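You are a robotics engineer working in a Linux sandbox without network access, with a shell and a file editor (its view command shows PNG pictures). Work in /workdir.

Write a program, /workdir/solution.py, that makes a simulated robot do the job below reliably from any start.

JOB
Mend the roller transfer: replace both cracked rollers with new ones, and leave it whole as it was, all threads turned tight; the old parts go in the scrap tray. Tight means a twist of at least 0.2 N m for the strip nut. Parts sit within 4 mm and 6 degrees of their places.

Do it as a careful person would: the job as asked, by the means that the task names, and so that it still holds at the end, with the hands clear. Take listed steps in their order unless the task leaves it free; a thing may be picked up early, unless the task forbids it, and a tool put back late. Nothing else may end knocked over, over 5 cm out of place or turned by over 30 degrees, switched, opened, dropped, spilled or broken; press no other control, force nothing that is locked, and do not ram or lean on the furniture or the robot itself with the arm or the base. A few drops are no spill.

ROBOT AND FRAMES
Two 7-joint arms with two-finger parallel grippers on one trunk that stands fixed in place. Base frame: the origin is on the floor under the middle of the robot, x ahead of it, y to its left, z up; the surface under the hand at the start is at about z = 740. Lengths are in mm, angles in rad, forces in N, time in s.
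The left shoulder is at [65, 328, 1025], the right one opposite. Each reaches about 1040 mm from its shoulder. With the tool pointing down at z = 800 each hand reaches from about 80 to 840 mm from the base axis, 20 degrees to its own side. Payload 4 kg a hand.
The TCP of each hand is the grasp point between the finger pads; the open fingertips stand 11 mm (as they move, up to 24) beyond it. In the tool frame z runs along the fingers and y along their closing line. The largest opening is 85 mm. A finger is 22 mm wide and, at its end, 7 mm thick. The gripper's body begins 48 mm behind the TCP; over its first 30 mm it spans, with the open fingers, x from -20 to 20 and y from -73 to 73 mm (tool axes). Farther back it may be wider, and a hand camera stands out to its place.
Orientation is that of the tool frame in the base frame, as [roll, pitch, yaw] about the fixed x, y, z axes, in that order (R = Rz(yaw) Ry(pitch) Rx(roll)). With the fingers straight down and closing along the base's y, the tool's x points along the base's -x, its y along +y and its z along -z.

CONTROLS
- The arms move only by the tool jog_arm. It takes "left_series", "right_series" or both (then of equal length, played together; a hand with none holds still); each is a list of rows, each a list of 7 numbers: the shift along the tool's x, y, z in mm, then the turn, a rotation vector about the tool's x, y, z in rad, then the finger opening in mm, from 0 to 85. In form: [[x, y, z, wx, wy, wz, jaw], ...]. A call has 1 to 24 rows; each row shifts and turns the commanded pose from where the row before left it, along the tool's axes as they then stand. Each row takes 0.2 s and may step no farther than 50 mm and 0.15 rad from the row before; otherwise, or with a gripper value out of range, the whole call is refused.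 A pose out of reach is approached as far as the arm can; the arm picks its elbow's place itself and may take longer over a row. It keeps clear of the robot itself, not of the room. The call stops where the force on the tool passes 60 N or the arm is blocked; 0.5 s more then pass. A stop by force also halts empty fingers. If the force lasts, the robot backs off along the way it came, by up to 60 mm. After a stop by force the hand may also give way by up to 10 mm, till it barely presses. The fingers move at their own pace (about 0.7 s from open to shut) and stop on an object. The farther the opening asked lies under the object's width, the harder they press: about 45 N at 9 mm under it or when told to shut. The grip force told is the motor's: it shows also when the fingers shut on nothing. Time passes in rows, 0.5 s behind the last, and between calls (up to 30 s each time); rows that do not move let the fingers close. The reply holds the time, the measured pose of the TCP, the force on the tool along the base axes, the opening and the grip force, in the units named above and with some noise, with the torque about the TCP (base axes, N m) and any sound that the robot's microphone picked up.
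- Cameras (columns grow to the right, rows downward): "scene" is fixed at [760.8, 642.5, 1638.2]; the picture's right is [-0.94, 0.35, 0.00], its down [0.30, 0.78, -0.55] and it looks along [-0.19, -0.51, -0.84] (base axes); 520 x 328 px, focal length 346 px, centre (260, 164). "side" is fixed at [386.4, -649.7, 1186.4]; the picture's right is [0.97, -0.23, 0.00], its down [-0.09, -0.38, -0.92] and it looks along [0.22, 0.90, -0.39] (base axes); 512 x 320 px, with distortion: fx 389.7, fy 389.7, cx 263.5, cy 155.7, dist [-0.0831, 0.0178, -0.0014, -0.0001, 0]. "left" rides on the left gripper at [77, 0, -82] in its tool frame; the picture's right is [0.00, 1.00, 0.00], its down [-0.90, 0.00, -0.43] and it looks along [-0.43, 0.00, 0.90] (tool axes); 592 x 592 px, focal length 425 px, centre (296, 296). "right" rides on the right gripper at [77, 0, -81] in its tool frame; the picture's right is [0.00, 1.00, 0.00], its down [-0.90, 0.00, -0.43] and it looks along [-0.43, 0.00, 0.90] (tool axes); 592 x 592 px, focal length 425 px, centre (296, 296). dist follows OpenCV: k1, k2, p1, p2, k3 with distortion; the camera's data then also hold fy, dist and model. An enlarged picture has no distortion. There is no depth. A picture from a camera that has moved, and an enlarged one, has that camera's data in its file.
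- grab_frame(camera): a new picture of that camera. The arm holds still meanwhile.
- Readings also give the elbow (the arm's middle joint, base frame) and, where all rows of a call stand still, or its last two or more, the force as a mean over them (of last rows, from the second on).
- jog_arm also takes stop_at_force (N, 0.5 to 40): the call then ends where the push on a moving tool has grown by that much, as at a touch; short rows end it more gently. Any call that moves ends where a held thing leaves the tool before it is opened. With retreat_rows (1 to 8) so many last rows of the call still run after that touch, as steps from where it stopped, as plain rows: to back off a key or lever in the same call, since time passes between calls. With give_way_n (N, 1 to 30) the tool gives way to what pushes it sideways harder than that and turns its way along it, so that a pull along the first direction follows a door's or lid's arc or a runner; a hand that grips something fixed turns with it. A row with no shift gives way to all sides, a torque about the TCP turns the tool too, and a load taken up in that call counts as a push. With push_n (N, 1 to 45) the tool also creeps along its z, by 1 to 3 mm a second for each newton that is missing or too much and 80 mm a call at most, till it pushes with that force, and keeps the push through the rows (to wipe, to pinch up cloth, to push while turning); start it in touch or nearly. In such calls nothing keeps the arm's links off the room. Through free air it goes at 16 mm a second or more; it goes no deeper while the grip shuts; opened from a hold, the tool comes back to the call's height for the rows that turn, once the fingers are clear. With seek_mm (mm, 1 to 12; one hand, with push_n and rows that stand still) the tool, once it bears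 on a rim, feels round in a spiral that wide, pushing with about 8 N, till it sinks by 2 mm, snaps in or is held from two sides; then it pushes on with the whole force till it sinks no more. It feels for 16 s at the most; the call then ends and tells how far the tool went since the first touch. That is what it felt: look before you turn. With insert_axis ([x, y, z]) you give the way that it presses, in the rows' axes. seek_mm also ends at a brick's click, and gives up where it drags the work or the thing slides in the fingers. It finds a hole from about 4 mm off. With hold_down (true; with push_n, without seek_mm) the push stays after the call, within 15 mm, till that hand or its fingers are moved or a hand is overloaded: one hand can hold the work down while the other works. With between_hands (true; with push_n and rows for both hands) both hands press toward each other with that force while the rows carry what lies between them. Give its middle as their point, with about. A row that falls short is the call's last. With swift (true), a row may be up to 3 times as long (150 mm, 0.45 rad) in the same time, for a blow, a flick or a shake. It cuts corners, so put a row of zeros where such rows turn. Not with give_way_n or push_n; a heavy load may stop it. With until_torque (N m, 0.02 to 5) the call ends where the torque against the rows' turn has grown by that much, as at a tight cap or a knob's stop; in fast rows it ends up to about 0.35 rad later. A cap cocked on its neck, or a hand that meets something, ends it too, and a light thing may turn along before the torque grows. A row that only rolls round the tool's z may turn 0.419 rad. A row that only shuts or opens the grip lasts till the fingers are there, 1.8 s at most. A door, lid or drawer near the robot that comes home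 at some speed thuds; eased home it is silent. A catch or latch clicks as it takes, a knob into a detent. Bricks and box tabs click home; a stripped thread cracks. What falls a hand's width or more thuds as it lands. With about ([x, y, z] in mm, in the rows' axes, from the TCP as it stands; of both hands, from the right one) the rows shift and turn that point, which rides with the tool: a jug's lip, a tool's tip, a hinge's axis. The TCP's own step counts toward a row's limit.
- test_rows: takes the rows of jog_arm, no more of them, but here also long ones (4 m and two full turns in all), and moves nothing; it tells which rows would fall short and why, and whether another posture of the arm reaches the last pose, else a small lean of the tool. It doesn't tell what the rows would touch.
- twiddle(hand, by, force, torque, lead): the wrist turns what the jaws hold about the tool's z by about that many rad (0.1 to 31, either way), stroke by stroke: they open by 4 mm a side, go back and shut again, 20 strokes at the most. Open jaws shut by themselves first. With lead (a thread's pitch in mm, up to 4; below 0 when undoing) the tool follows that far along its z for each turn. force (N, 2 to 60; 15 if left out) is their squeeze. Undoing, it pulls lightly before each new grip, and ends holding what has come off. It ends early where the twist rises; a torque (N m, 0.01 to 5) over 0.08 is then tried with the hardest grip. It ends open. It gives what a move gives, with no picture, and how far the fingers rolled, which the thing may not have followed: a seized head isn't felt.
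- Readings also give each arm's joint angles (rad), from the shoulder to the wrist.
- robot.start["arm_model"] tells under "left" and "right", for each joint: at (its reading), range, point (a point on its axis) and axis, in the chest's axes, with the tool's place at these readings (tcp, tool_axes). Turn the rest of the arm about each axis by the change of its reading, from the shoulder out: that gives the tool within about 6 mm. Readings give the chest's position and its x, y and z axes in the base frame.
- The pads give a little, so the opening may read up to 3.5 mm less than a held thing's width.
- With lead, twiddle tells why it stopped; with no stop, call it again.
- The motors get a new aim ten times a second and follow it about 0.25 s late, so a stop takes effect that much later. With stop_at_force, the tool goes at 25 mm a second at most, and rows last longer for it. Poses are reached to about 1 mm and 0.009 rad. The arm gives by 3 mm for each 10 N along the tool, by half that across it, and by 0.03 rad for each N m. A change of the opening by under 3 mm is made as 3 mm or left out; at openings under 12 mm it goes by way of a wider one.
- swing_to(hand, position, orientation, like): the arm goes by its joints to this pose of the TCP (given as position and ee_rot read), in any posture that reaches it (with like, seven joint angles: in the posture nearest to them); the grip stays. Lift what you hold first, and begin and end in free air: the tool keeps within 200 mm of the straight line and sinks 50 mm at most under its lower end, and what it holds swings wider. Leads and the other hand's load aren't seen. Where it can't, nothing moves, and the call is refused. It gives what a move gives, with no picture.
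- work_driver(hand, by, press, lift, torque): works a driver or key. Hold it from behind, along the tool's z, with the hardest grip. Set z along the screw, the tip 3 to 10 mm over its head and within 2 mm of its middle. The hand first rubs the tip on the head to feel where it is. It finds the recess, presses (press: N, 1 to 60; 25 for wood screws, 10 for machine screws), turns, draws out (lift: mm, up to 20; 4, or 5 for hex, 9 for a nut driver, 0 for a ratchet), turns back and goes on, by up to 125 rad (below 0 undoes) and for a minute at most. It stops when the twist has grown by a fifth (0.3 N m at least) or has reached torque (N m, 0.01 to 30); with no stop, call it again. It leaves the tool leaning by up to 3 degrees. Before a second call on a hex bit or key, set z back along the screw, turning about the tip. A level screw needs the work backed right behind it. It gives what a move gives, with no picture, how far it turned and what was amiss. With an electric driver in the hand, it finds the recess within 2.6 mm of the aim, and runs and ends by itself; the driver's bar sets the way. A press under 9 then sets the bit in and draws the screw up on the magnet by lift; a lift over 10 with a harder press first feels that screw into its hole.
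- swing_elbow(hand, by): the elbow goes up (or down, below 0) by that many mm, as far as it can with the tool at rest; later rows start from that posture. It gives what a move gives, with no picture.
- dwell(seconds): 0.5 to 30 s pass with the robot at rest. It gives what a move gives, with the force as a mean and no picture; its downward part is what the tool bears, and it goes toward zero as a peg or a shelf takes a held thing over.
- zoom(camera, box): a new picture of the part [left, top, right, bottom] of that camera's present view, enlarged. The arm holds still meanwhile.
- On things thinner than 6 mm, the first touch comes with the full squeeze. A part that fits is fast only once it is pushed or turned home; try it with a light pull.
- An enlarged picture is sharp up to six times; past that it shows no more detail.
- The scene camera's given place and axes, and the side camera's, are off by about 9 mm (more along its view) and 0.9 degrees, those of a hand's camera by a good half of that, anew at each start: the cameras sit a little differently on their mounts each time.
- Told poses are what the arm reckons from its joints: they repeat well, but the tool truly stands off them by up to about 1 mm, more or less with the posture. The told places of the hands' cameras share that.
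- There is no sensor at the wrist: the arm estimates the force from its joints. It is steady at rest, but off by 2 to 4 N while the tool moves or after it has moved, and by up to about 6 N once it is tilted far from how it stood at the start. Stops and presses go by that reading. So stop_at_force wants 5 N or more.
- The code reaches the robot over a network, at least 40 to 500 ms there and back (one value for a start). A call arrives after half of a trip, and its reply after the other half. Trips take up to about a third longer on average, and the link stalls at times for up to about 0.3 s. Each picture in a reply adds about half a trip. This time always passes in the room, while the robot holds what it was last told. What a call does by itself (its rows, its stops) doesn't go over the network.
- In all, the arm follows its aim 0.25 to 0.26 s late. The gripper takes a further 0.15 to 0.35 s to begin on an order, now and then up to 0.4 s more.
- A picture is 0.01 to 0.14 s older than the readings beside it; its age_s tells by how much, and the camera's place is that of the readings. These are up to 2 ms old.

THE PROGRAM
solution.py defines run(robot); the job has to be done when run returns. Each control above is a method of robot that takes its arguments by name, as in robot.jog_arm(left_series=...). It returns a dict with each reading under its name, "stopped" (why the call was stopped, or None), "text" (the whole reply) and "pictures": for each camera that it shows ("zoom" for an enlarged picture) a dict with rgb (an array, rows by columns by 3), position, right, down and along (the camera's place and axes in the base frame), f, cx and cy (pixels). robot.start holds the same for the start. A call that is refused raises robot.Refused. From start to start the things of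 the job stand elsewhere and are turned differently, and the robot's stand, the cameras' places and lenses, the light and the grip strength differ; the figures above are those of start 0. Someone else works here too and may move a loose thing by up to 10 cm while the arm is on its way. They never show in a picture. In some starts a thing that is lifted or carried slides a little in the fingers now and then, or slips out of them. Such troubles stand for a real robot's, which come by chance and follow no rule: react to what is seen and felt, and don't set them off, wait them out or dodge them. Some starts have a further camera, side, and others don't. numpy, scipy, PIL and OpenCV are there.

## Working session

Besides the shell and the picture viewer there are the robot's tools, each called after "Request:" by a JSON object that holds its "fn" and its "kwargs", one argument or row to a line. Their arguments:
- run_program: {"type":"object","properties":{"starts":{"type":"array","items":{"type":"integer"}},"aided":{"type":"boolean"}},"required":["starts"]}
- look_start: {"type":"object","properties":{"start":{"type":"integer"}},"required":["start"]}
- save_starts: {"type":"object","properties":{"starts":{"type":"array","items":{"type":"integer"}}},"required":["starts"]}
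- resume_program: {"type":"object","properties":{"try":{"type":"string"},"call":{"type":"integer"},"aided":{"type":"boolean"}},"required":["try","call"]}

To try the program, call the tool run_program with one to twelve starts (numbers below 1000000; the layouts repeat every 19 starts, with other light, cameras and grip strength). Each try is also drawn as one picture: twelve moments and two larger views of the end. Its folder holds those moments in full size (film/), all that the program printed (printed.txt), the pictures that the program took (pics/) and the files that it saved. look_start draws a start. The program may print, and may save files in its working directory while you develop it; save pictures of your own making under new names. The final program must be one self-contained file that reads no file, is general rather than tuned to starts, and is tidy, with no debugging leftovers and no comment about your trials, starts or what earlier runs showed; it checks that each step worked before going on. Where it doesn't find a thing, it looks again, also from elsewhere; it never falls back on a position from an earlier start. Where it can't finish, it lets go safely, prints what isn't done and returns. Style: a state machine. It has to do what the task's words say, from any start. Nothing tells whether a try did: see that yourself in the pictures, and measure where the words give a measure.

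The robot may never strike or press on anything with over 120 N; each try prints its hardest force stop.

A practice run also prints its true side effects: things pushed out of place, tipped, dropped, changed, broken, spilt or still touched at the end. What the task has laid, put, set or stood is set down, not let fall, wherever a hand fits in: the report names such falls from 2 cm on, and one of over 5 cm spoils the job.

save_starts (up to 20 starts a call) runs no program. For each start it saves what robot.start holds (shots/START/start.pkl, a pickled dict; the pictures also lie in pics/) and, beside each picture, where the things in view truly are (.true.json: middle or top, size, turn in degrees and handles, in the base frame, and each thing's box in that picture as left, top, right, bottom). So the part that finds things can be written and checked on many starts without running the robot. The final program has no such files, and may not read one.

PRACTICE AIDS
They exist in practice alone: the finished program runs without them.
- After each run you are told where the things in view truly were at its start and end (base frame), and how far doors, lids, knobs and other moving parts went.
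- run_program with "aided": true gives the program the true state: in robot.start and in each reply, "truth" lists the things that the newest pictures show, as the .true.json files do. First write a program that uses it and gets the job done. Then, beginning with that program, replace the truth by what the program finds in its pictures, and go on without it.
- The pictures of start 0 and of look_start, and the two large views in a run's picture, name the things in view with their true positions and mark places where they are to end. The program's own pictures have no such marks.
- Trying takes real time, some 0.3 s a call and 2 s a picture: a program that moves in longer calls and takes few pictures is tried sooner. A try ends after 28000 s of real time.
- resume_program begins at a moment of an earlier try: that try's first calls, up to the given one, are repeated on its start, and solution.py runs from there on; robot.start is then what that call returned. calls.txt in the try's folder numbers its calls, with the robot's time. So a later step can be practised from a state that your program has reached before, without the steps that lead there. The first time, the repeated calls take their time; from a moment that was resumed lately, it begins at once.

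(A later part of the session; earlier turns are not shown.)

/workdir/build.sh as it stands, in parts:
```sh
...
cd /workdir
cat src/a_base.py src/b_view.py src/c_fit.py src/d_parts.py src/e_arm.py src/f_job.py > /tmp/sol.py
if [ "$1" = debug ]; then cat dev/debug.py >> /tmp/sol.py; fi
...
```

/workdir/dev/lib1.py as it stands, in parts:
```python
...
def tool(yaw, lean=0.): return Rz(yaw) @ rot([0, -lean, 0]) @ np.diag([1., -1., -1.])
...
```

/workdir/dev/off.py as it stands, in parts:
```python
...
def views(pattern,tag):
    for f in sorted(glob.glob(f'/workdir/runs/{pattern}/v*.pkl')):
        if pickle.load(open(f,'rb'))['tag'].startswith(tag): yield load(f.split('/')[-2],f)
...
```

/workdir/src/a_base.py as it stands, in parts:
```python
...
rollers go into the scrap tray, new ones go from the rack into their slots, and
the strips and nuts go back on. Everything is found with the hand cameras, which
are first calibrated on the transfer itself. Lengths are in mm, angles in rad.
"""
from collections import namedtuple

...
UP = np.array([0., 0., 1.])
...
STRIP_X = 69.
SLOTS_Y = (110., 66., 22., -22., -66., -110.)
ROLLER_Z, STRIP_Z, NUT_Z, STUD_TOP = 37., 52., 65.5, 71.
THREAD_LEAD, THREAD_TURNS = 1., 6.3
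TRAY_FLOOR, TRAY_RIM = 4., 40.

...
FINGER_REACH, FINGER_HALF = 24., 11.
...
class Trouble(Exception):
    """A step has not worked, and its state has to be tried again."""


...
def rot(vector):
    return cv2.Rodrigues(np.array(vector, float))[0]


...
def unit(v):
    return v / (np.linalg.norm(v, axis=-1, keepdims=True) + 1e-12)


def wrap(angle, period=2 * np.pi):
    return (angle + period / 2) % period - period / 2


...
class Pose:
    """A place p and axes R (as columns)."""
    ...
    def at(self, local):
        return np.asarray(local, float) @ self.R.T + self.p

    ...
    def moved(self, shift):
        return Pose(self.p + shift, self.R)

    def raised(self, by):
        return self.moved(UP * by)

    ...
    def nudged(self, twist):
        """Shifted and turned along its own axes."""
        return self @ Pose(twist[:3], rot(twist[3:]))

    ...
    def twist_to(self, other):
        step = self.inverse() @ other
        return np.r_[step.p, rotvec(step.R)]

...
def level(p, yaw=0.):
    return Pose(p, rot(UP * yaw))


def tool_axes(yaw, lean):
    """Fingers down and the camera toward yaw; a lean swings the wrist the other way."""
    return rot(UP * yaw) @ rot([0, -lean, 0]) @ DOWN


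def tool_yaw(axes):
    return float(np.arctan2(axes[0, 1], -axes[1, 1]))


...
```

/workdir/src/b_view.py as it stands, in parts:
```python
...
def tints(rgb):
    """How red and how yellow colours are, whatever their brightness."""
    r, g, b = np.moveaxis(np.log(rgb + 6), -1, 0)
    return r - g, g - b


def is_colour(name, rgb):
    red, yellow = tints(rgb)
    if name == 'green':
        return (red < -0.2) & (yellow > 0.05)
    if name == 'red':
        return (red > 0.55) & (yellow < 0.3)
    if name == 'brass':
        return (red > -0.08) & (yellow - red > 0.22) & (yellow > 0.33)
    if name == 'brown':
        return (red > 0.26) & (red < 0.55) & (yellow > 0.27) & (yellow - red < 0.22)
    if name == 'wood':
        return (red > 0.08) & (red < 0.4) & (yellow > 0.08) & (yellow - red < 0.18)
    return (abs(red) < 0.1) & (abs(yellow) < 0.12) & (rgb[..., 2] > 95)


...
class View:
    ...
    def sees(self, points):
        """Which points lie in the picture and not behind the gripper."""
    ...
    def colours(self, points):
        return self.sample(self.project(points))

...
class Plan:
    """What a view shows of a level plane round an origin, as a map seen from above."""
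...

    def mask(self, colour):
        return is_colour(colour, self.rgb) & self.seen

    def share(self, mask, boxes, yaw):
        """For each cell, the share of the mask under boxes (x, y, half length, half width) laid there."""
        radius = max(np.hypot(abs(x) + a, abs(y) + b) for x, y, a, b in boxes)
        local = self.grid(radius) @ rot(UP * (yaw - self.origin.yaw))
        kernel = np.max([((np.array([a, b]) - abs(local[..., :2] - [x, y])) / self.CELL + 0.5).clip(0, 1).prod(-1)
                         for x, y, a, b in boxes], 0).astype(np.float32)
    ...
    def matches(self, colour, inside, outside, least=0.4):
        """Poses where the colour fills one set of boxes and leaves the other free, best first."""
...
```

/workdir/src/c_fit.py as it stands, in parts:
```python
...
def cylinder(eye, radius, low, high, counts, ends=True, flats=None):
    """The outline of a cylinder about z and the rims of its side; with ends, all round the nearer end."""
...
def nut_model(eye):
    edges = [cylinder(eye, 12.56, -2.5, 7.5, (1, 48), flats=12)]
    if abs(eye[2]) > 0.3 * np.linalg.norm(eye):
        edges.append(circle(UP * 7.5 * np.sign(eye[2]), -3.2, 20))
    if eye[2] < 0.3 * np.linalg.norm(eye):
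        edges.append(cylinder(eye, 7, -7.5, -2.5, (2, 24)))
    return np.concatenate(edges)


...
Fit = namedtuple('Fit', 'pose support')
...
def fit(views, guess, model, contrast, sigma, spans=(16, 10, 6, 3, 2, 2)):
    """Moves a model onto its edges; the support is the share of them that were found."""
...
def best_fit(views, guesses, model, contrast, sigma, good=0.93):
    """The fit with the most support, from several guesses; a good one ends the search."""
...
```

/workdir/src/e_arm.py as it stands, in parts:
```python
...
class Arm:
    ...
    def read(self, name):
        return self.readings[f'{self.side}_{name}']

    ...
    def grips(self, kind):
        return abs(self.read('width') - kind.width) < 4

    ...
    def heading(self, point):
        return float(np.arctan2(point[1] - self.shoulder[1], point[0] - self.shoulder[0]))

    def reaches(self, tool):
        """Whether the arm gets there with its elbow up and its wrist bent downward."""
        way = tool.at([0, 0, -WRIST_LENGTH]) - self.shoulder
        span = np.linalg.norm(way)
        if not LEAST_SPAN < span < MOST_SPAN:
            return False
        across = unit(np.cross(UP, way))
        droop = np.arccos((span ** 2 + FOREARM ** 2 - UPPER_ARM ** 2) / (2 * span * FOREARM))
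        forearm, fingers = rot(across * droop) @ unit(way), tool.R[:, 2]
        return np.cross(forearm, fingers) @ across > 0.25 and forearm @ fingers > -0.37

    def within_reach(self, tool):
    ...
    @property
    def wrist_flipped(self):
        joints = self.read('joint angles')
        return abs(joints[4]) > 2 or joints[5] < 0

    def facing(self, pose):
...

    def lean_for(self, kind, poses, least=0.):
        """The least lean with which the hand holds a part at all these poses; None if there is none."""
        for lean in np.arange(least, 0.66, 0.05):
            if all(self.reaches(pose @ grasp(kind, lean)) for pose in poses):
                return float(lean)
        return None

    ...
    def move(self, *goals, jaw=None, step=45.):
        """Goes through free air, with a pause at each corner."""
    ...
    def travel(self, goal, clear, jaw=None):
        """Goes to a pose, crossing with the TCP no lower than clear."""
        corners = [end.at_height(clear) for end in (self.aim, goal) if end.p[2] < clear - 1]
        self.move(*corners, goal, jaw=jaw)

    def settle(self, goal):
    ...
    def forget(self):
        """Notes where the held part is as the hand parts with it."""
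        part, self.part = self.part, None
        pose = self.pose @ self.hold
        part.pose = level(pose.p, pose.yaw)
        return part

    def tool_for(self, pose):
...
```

View /workdir/v/t.png

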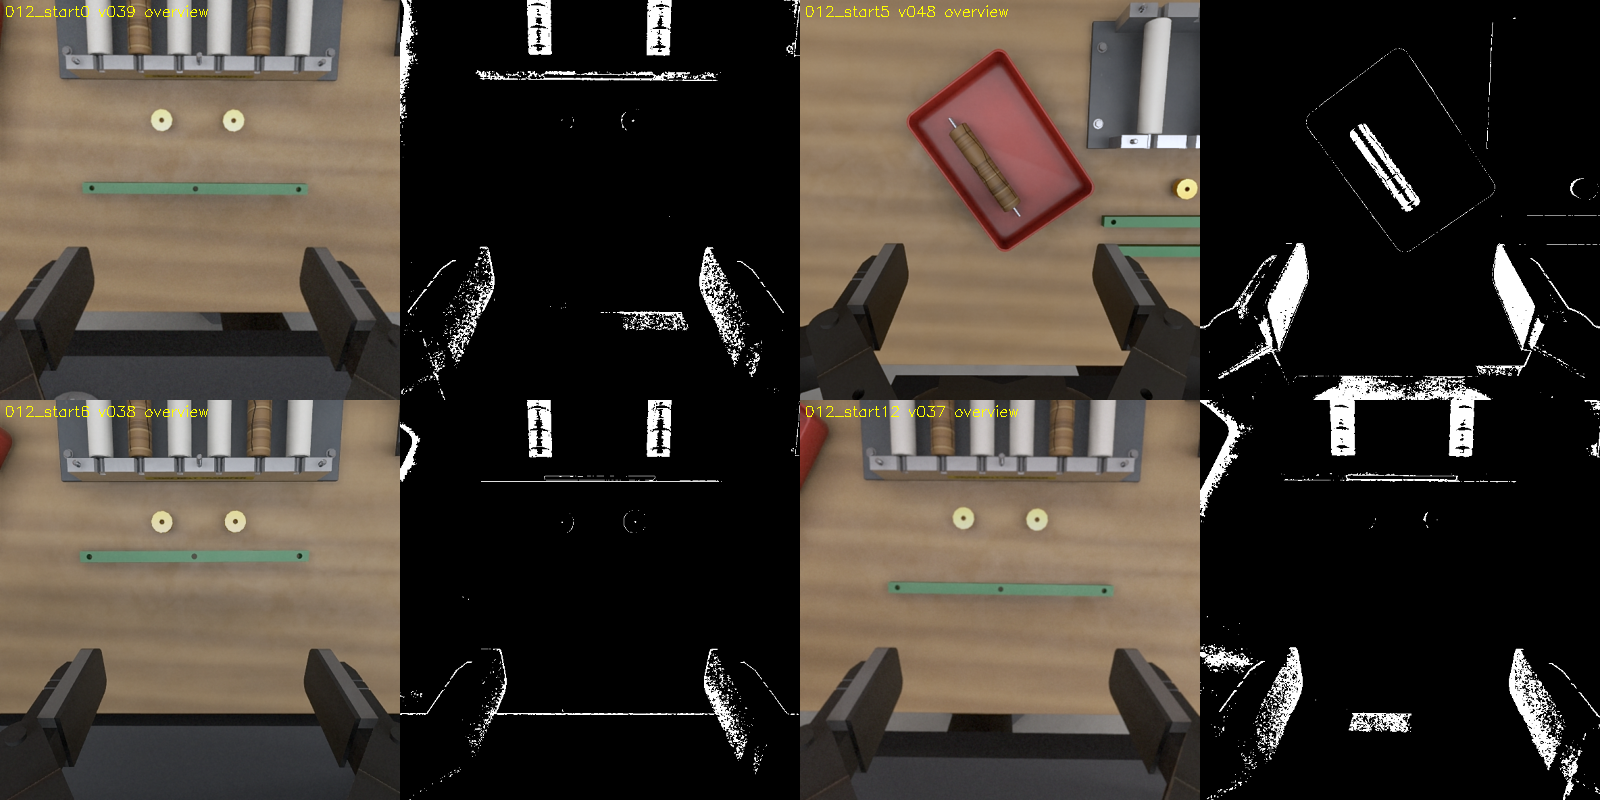

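```bash
cd /workdir; cp -r src src_012; python3 - <<'E'
import re
def sub(f,a,b,n=1):
    s=open(f).read(); assert s.count(a)>=1,(f,a); open(f,'w').write(s.replace(a,b) if n==0 else s.replace(a,b,n))
f='src/a_base.py'
sub(f,"from collections import namedtuple","from collections import Counter, namedtuple")
sub(f,"""the strips and nuts go back on. Everything is found with the hand cameras, which
are first calibrated on the transfer itself. Lengths are in mm, angles in rad.""",
"""the strips and nuts go back on. Everything is found with the hand cameras, which
are first calibrated on the transfer itself. A part that slips or is moved is
looked for and, where it lies awkwardly, laid right in front of the transfer.
Lengths are in mm, angles in rad.""")
sub(f,"ROLLER_Z, STRIP_Z, NUT_Z, STUD_TOP = 37., 52., 65.5, 71.\nTHREAD_LEAD, THREAD_TURNS = 1., 6.3\n",
"PLATE_TOP, WALL_TOP, DOWEL_TOP, STUD_TOP = 5., 46., 55., 71.\nROLLER_Z, STRIP_Z, NUT_Z = 37., 52., 65.5\nTHREAD_LEAD, THREAD_TURNS = 1., 6.3\nNUT_FLATS = 24.\n")
sub(f,'"""A step has not worked, and its state has to be tried again."""','"""A step has not worked."""')
f='src/b_view.py'
sub(f,"""    if name == 'brown':
        return (red > 0.26) & (red < 0.55) & (yellow > 0.27) & (yellow - red < 0.22)
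    if name == 'wood':
        return (red > 0.08) & (red < 0.4) & (yellow > 0.08) & (yellow - red < 0.18)
""","""    if name == 'wood':
        return (red > 0.08) & (red < 0.45) & (yellow > 0.08) & (yellow - red < 0.2)
""")
sub(f,"""    def mask(self, colour):
        return is_colour(colour, self.rgb) & self.seen
""","""    def mask(self, colour):
        \"\"\"Where a colour shows. Brown is wood of a deeper and darker shade than the table's.\"\"\"
        if colour != 'brown':
            return is_colour(colour, self.rgb) & self.seen
        wood = self.mask('wood')
        depth = sum(tints(self.rgb)) - 0.3 * np.log(self.rgb[..., 1] + 6)
        return wood & (depth > np.median(depth[wood]) + 0.11) if wood.any() else wood
""")
f='src/c_fit.py'
sub(f,"cylinder(eye, 12.56,","cylinder(eye, 12.63,")
E
cat > src/d_parts.py <<'E'


# ---------------------------------------------------------------- the parts, and finding them in a view

# length: from its middle to its end; width: across the grip; opening: of the fingers round it;
# rest: its middle over what it lies on; tip: how far under its middle the fingertips should go.
Kind = namedtuple('Kind', 'name colour model length width opening rest tip')
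NUT = Kind('nut', 'brass', nut_model, 13., 25., 38., 7.5, 4.)
STRIP = Kind('strip', 'green', strip_model, 145., 14., 28., 6., 4.)
ROLLER = Kind('white roller', 'white', roller_model, 60., 26., 37., 13., 6.)
CRACKED = Kind('cracked roller', 'brown', roller_model, 60., 26., 37., 13., 6.)


class Part:
    """A part and its seat in the transfer.

    Its state is 'seated', 'tight' (a nut), 'held', 'lying' (off the transfer),
    'lost' (to be looked for), 'buried' (under the rollers) or 'scrapped'.
    """

    def __init__(self, kind, seat, state):
        self.kind, self.seat, self.state = kind, seat, state
        self.pose = None        # where it was last known to be
        self.felt_seat = None   # where its seat was felt to be as it came off
        self.bad_grips = []     # tool poses that did not get hold of it

    def __str__(self):
        return f'{self.kind.name} (x {self.seat.p[0]:+.0f}, y {self.seat.p[1]:+.0f})'

    @property
    def upright(self):
        return self.pose.R[2, 2] > 0.995

    def misses(self, tool):
        """How often a grip like this one has failed."""
        return sum(np.linalg.norm(bad.twist_to(tool) / [8, 8, 8, 0.25, 0.25, 0.25]) < 1 for bad in self.bad_grips)


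def slide_to_height(view, pose, z):
    """The pose at another height that shows in the same place of the picture."""
    way = pose.p - view.camera.p
    return pose.moved(way * (z - pose.p[2]) / way[2])


def spot_nuts(view, z):
    """Where brass of a nut's size shows, as if it lay at a height."""
    mask = cv2.morphologyEx(is_colour('brass', view.rgb).astype(np.uint8), cv2.MORPH_OPEN, np.ones((3, 3)))
    _, _, stats, centres = cv2.connectedComponentsWithStats(mask)
    found = []
    for area, centre in zip(stats[1:, cv2.CC_STAT_AREA], centres[1:]):
        ray = view.ray(centre + 0.5)
        depth = (z - view.camera.p[2]) / ray[2]
        if depth > 0 and 120 < area * (depth / view.f) ** 2 < 2500:
            found.append(level(view.camera.p + depth * ray))
    return found


def spot_bars(view, kind, near, radius):
    """Where something of a strip's or a roller's colour and shape shows, as if it lay at a point's height."""
    inside = [(0, 0, kind.length - 2, 0.4 * kind.width)]
    beside = [(0, s * (kind.width / 2 + 10), kind.length, 3) for s in (1, -1)]
    beyond = [(s * (kind.length + 12), 0, 10, kind.width / 2 + 4) for s in (1, -1)]
    return Plan(view, level(near), radius).matches(kind.colour, inside, beside + beyond)


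def triangulate_nut(first, second, guess, table):
    """Where along one view's line of sight to a nut another view shows most brass."""
    ball = 13 * unit(np.indices((5, 5, 5)).reshape(3, -1).T - 2.)
    poses = [slide_to_height(first, guess, table + z) for z in range(6, 84, 2)]
    return max(poses, key=lambda pose: is_colour('brass', second.colours(pose.p + [ball, ball / 2])).mean())


def measure_nut(views, guess):
    """Fits a nut, whichever way up it lies."""
    tilts = [(0, 0), (0, 0.26), (np.pi, 0), (np.pi, 0.26)]
    tilts += [(tilt, yaw) for tilt in (0.75, np.pi / 2, 2.4) for yaw in np.arange(12) * np.pi / 6]
    guesses = [Pose(guess.p, rot(UP * yaw) @ rot([0, tilt, 0])) for tilt, yaw in tilts]
    return best_fit(views, guesses, nut_model, None, [5, 5, 5, 0.3, 0.3, 0.3], good=0.9)


def measure_bar(views, kind, guess, table):
    """Fits a strip or a roller that lies on the table or on something that stands there."""
    heights = [guess.p[2]] + [table + kind.rest + z for z in (0, 15, 32, 50)]
    guesses = [slide_to_height(views[0], level(guess.p, guess.yaw), z).nudged([0, 0, 0, 0, pitch, 0])
               for pitch in (0, 0.25, -0.25) for z in heights]
    sigma = [8, 8, 12, 1e-4, 0.1, 0.08]
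    found = best_fit(views, guesses, kind.model, kind.colour, sigma)
    if kind is STRIP and found.support < 0.85:
        tipped = fit(views, found.pose, tipped_strip_model, kind.colour, sigma)
        if tipped.support > found.support + 0.1:
            return Fit(tipped.pose.nudged([0, 0, 0, np.pi / 2, 0, 0]), tipped.support)
    return found


def spot_transfer(view, near):
    """Rough poses of the transfer, known by its two green strips."""
    top = STRIP_Z + STRIP.rest
    strips = [(x, 0, 6, 145) for x in (-STRIP_X, STRIP_X)]
    beside = [(x + aside, 0, 8, 145) for x in (-STRIP_X, STRIP_X) for aside in (-21, 21)]
    found = Plan(view, level(near + UP * top), 320).matches('green', strips, beside, least=0.3)
    return [pose.raised(-top) for pose in found]


def measure_transfer(view, guess):
    found = fit([view], guess, transfer_model, 'green', [10, 10, 12, 1e-4, 1e-4, 0.05])
    return level(found.pose.p, wrap(found.pose.yaw, np.pi)) if found.support > 0.7 else None


def spot_tray(view, near):
    round_it = [(0, y, 100, 8) for y in (-82, 82)] + [(x, 0, 8, 70) for x in (-112, 112)]
    found = Plan(view, level(near + UP * TRAY_RIM), 320).matches('red', [(0, 0, 98, 68)], round_it, least=0.3)
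    return [pose.raised(-TRAY_RIM) for pose in found]


def measure_tray(view, guess, least=0.6):
    found = fit([view], guess, tray_model, 'red', [15, 15, 1, 1e-4, 1e-4, 0.1])
    return level(found.pose.p, found.pose.yaw) if found.support > least else None


def look_into_tray(view, tray):
    """How many cracked rollers lie in the tray, and where another one has most room."""
    plan = Plan(view, tray.raised(TRAY_FLOOR + CRACKED.rest), 110)
    x, y, _ = np.moveaxis(plan.origin.local(plan.points), -1, 0)
    roller = plan.mask('wood') & (abs(x) < 97) & (abs(y) < 67)
    count = int(roller.sum() * Plan.CELL ** 2 / (2 * CRACKED.length * CRACKED.width) + 0.6)
    lane = min((-24, 24), key=lambda lane: (roller & (abs(x) < 60) & (abs(y - lane) < 28)).sum())
    return count, plan.origin @ level([0, lane, 0])


def slot_colour(view, seat):
    """'white' or 'wood' for the roller in a slot, None if it shows none."""
    points = seat.at([[x, y, 12] for x in range(-50, 51, 4) for y in (-4, 0, 4)])
    rgb = view.colours(points)[view.sees(points)]
    return next((name for name in ('white', 'wood') if len(rgb) > 20 and is_colour(name, rgb).mean() > 0.5), None)


# ---------------------------------------------------------------- grips, and room for them

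# frame: what counts as the part's pose while it is held; the part is laid down with this frame level.
Grip = namedtuple('Grip', 'tool opening frame')


def grasp(kind, lean):
    """The tool's pose in the axes of a part that it holds, the fingers clear of what the part lies on."""
    axes = tool_axes(0, lean)
    tip = min(kind.tip, kind.rest - 2 - FINGER_HALF * abs(np.sin(lean)))
    return Pose(axes[:, 2] * (tip / np.cos(lean) - FINGER_REACH), axes)


def plain_grip(kind, pose, lean):
    return Grip(pose @ grasp(kind, lean), kind.opening, pose)


def ways_to_right_nut(pose):
    """Tool axes to take a nut with and to lay it down with, and a cost for the tilt that is left."""
    head, leans = pose.R[:, 2], np.arange(-0.4, 0.95, 0.1)
    for turn in np.arange(8) * np.pi / 4:
        for lean in (-0.4, 0, 0.3, 0.6, 0.9):
            axes = tool_axes(np.arctan2(head[1], head[0]) + turn, lean)
            costs = [np.arccos(np.clip(tool_axes(0, end)[2] @ axes.T @ head, -1, 1)) + 0.2 * abs(end - 0.2)
                     for end in leans]
            skew = abs(np.sin(2 * turn)) * np.hypot(*head[:2])
            yield axes, tool_axes(0, leans[np.argmin(costs)]), min(costs) + skew + 0.2 * abs(lean)


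def ways_to_right_bar(pose, tipped):
    """The same for a strip or a roller; a tipped strip is rolled till it falls on its face."""
    for turn in (0, np.pi):
        along = rot(UP * pose.yaw) @ rot([0, -np.arcsin(pose.R[2, 0]), 0]) @ rot(UP * turn)
        for lean in (0, 0.3, 0.6):
            yield along @ tool_axes(0, lean), rot([tipped * 1., 0, 0]) @ tool_axes(0, lean), 0.4 * lean


def righting_grips(kind, pose):
    """Grips on a part however it lies, each with a cost."""
    tipped = kind is STRIP and abs(pose.R[2, 2]) < 0.5
    middle = pose.at(UP * 2.5) if kind is NUT else pose.p
    for axes, end, cost in ways_to_right_nut(pose) if kind is NUT else ways_to_right_bar(pose, tipped):
        along = rot(UP * tool_yaw(axes))[:, 0] if kind is NUT else pose.R[:, 0]
        deep = Pose(middle + axes[:, 2] * ((-2 if tipped else kind.tip) - FINGER_REACH), axes)
        for share in (0, 0.3, -0.3, 0.55, -0.55):
            for narrower in (0, 6):
                grip = Grip(deep.moved(along * share * kind.length), kind.opening - narrower,
                            Pose(pose.p, axes @ end.T))
                yield grip, cost + 0.4 * abs(share) + 0.02 * narrower


def hand_outline(width, opening):
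    """Points on the underside of a hand whose fingers close from an opening to a width, in the tool's axes."""
    sections = ((0, 7, 11), (18, 10, 11), (30, 19, 14), (48, 31, 20), (88, 54, 20))   # behind, out, across
    fingers = [(x, side * y, FINGER_REACH - behind) for behind, out, across in sections for side in (1, -1)
               for x in np.linspace(-across, across, 5) for y in np.linspace(width / 2, opening / 2 + out, 4)]
    camera = [(x, y, -80) for x in (67, 103) for y in (-18, 18)]
    return np.array(fingers + camera)


class Relief:
    """The heights of known things: each is a rectangle, padded all round by a radius."""

    def __init__(self, table):
        self.table, self.solids = table, []

    def add(self, pose, length, width, radius=2.):
        self.solids.append((level(pose.p, pose.yaw), pose.R[2, 0], np.array([length, width]), radius))

    def add_box(self, top, length, width):
        self.add(top.raised(-2), length, width)

    def add_part(self, part, padding=0.):
        if part.kind is STRIP:
            self.add(part.pose.raised(4), STRIP.length - 2, 5, 2 + padding)
        elif part.kind is NUT:
            self.add(level(part.pose.p), 5, 5, 8 + padding)
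        else:
            self.add(part.pose, part.kind.length, 0, part.kind.rest + padding)

    def heights(self, points):
        tops = np.full(points.shape[:-1], self.table)
        for pose, slope, size, radius in self.solids:
            local = pose.local(points)[..., :2]
            rise = radius ** 2 - ((abs(local) - size).clip(0) ** 2).sum(-1)
            top = pose.p[2] + slope * local[..., 0] + np.sqrt(rise.clip(0))
            tops = np.where(rise > 0, np.maximum(tops, top), tops)
        return tops

    def shortfall(self, tool, width, opening):
        """How far over a pose a hand that comes down will meet something."""
        points = tool.at(hand_outline(width, opening))
        return max(0., float((self.heights(points) - points[:, 2]).max()))
E
python3 - <<'E'
def sub(f,a,b):
    s=open(f).read(); assert s.count(a)==1,(f,a); open(f,'w').write(s.replace(a,b))
f='/workdir/src/e_arm.py'
sub(f,"return abs(self.read('width') - kind.width) < 4","return 0.45 * kind.width < self.read('width') < kind.width + 5")
sub(f,"""        return np.cross(forearm, fingers) @ across > 0.25 and forearm @ fingers > -0.37
""","""        return np.cross(forearm, fingers) @ across > 0.05 and -0.37 < forearm @ fingers < 0.97

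    def can_turn_to(self, tool):
        return abs(wrap(tool_yaw(tool.R) - self.heading(tool.p))) < 2.7
""")
sub(f,"""    def wrist_flipped(self):
        joints = self.read('joint angles')
        return abs(joints[4]) > 2 or joints[5] < 0
""","""    def cramped(self):
        \"\"\"Whether the arm has drifted into a posture that leaves its joints little room.\"\"\"
        joints = self.read('joint angles')
        return abs(joints[2]) > 1.5 or abs(joints[4]) > 2 or joints[5] < 0
""")
sub(f,'''    def lean_for(self, kind, poses, least=0.):
        """The least lean with which the hand holds a part at all these poses; None if there is none."""
        for lean in np.arange(least, 0.66, 0.05):
''','''    def lean_for(self, kind, poses):
        """A lean with which the hand holds a part at all these poses; None if there is none."""
        best = 0.3 if kind is STRIP else 0.   # it shows the camera the hole of a held strip
        for lean in sorted(np.arange(0, 0.66, 0.05), key=lambda lean: abs(lean - best)):
''')
sub(f,'''        part.pose = level(pose.p, pose.yaw)
        return part
''','''        part.pose, part.state = level(pose.p, pose.yaw), 'lost'
        return part
''')
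sub(f,'''        self.move(*corners, goal, jaw=jaw)
''','''        self.move(*corners, goal, jaw=jaw, step=30. if self.part else 45.)
''')
E
```

```text
(no output)
```

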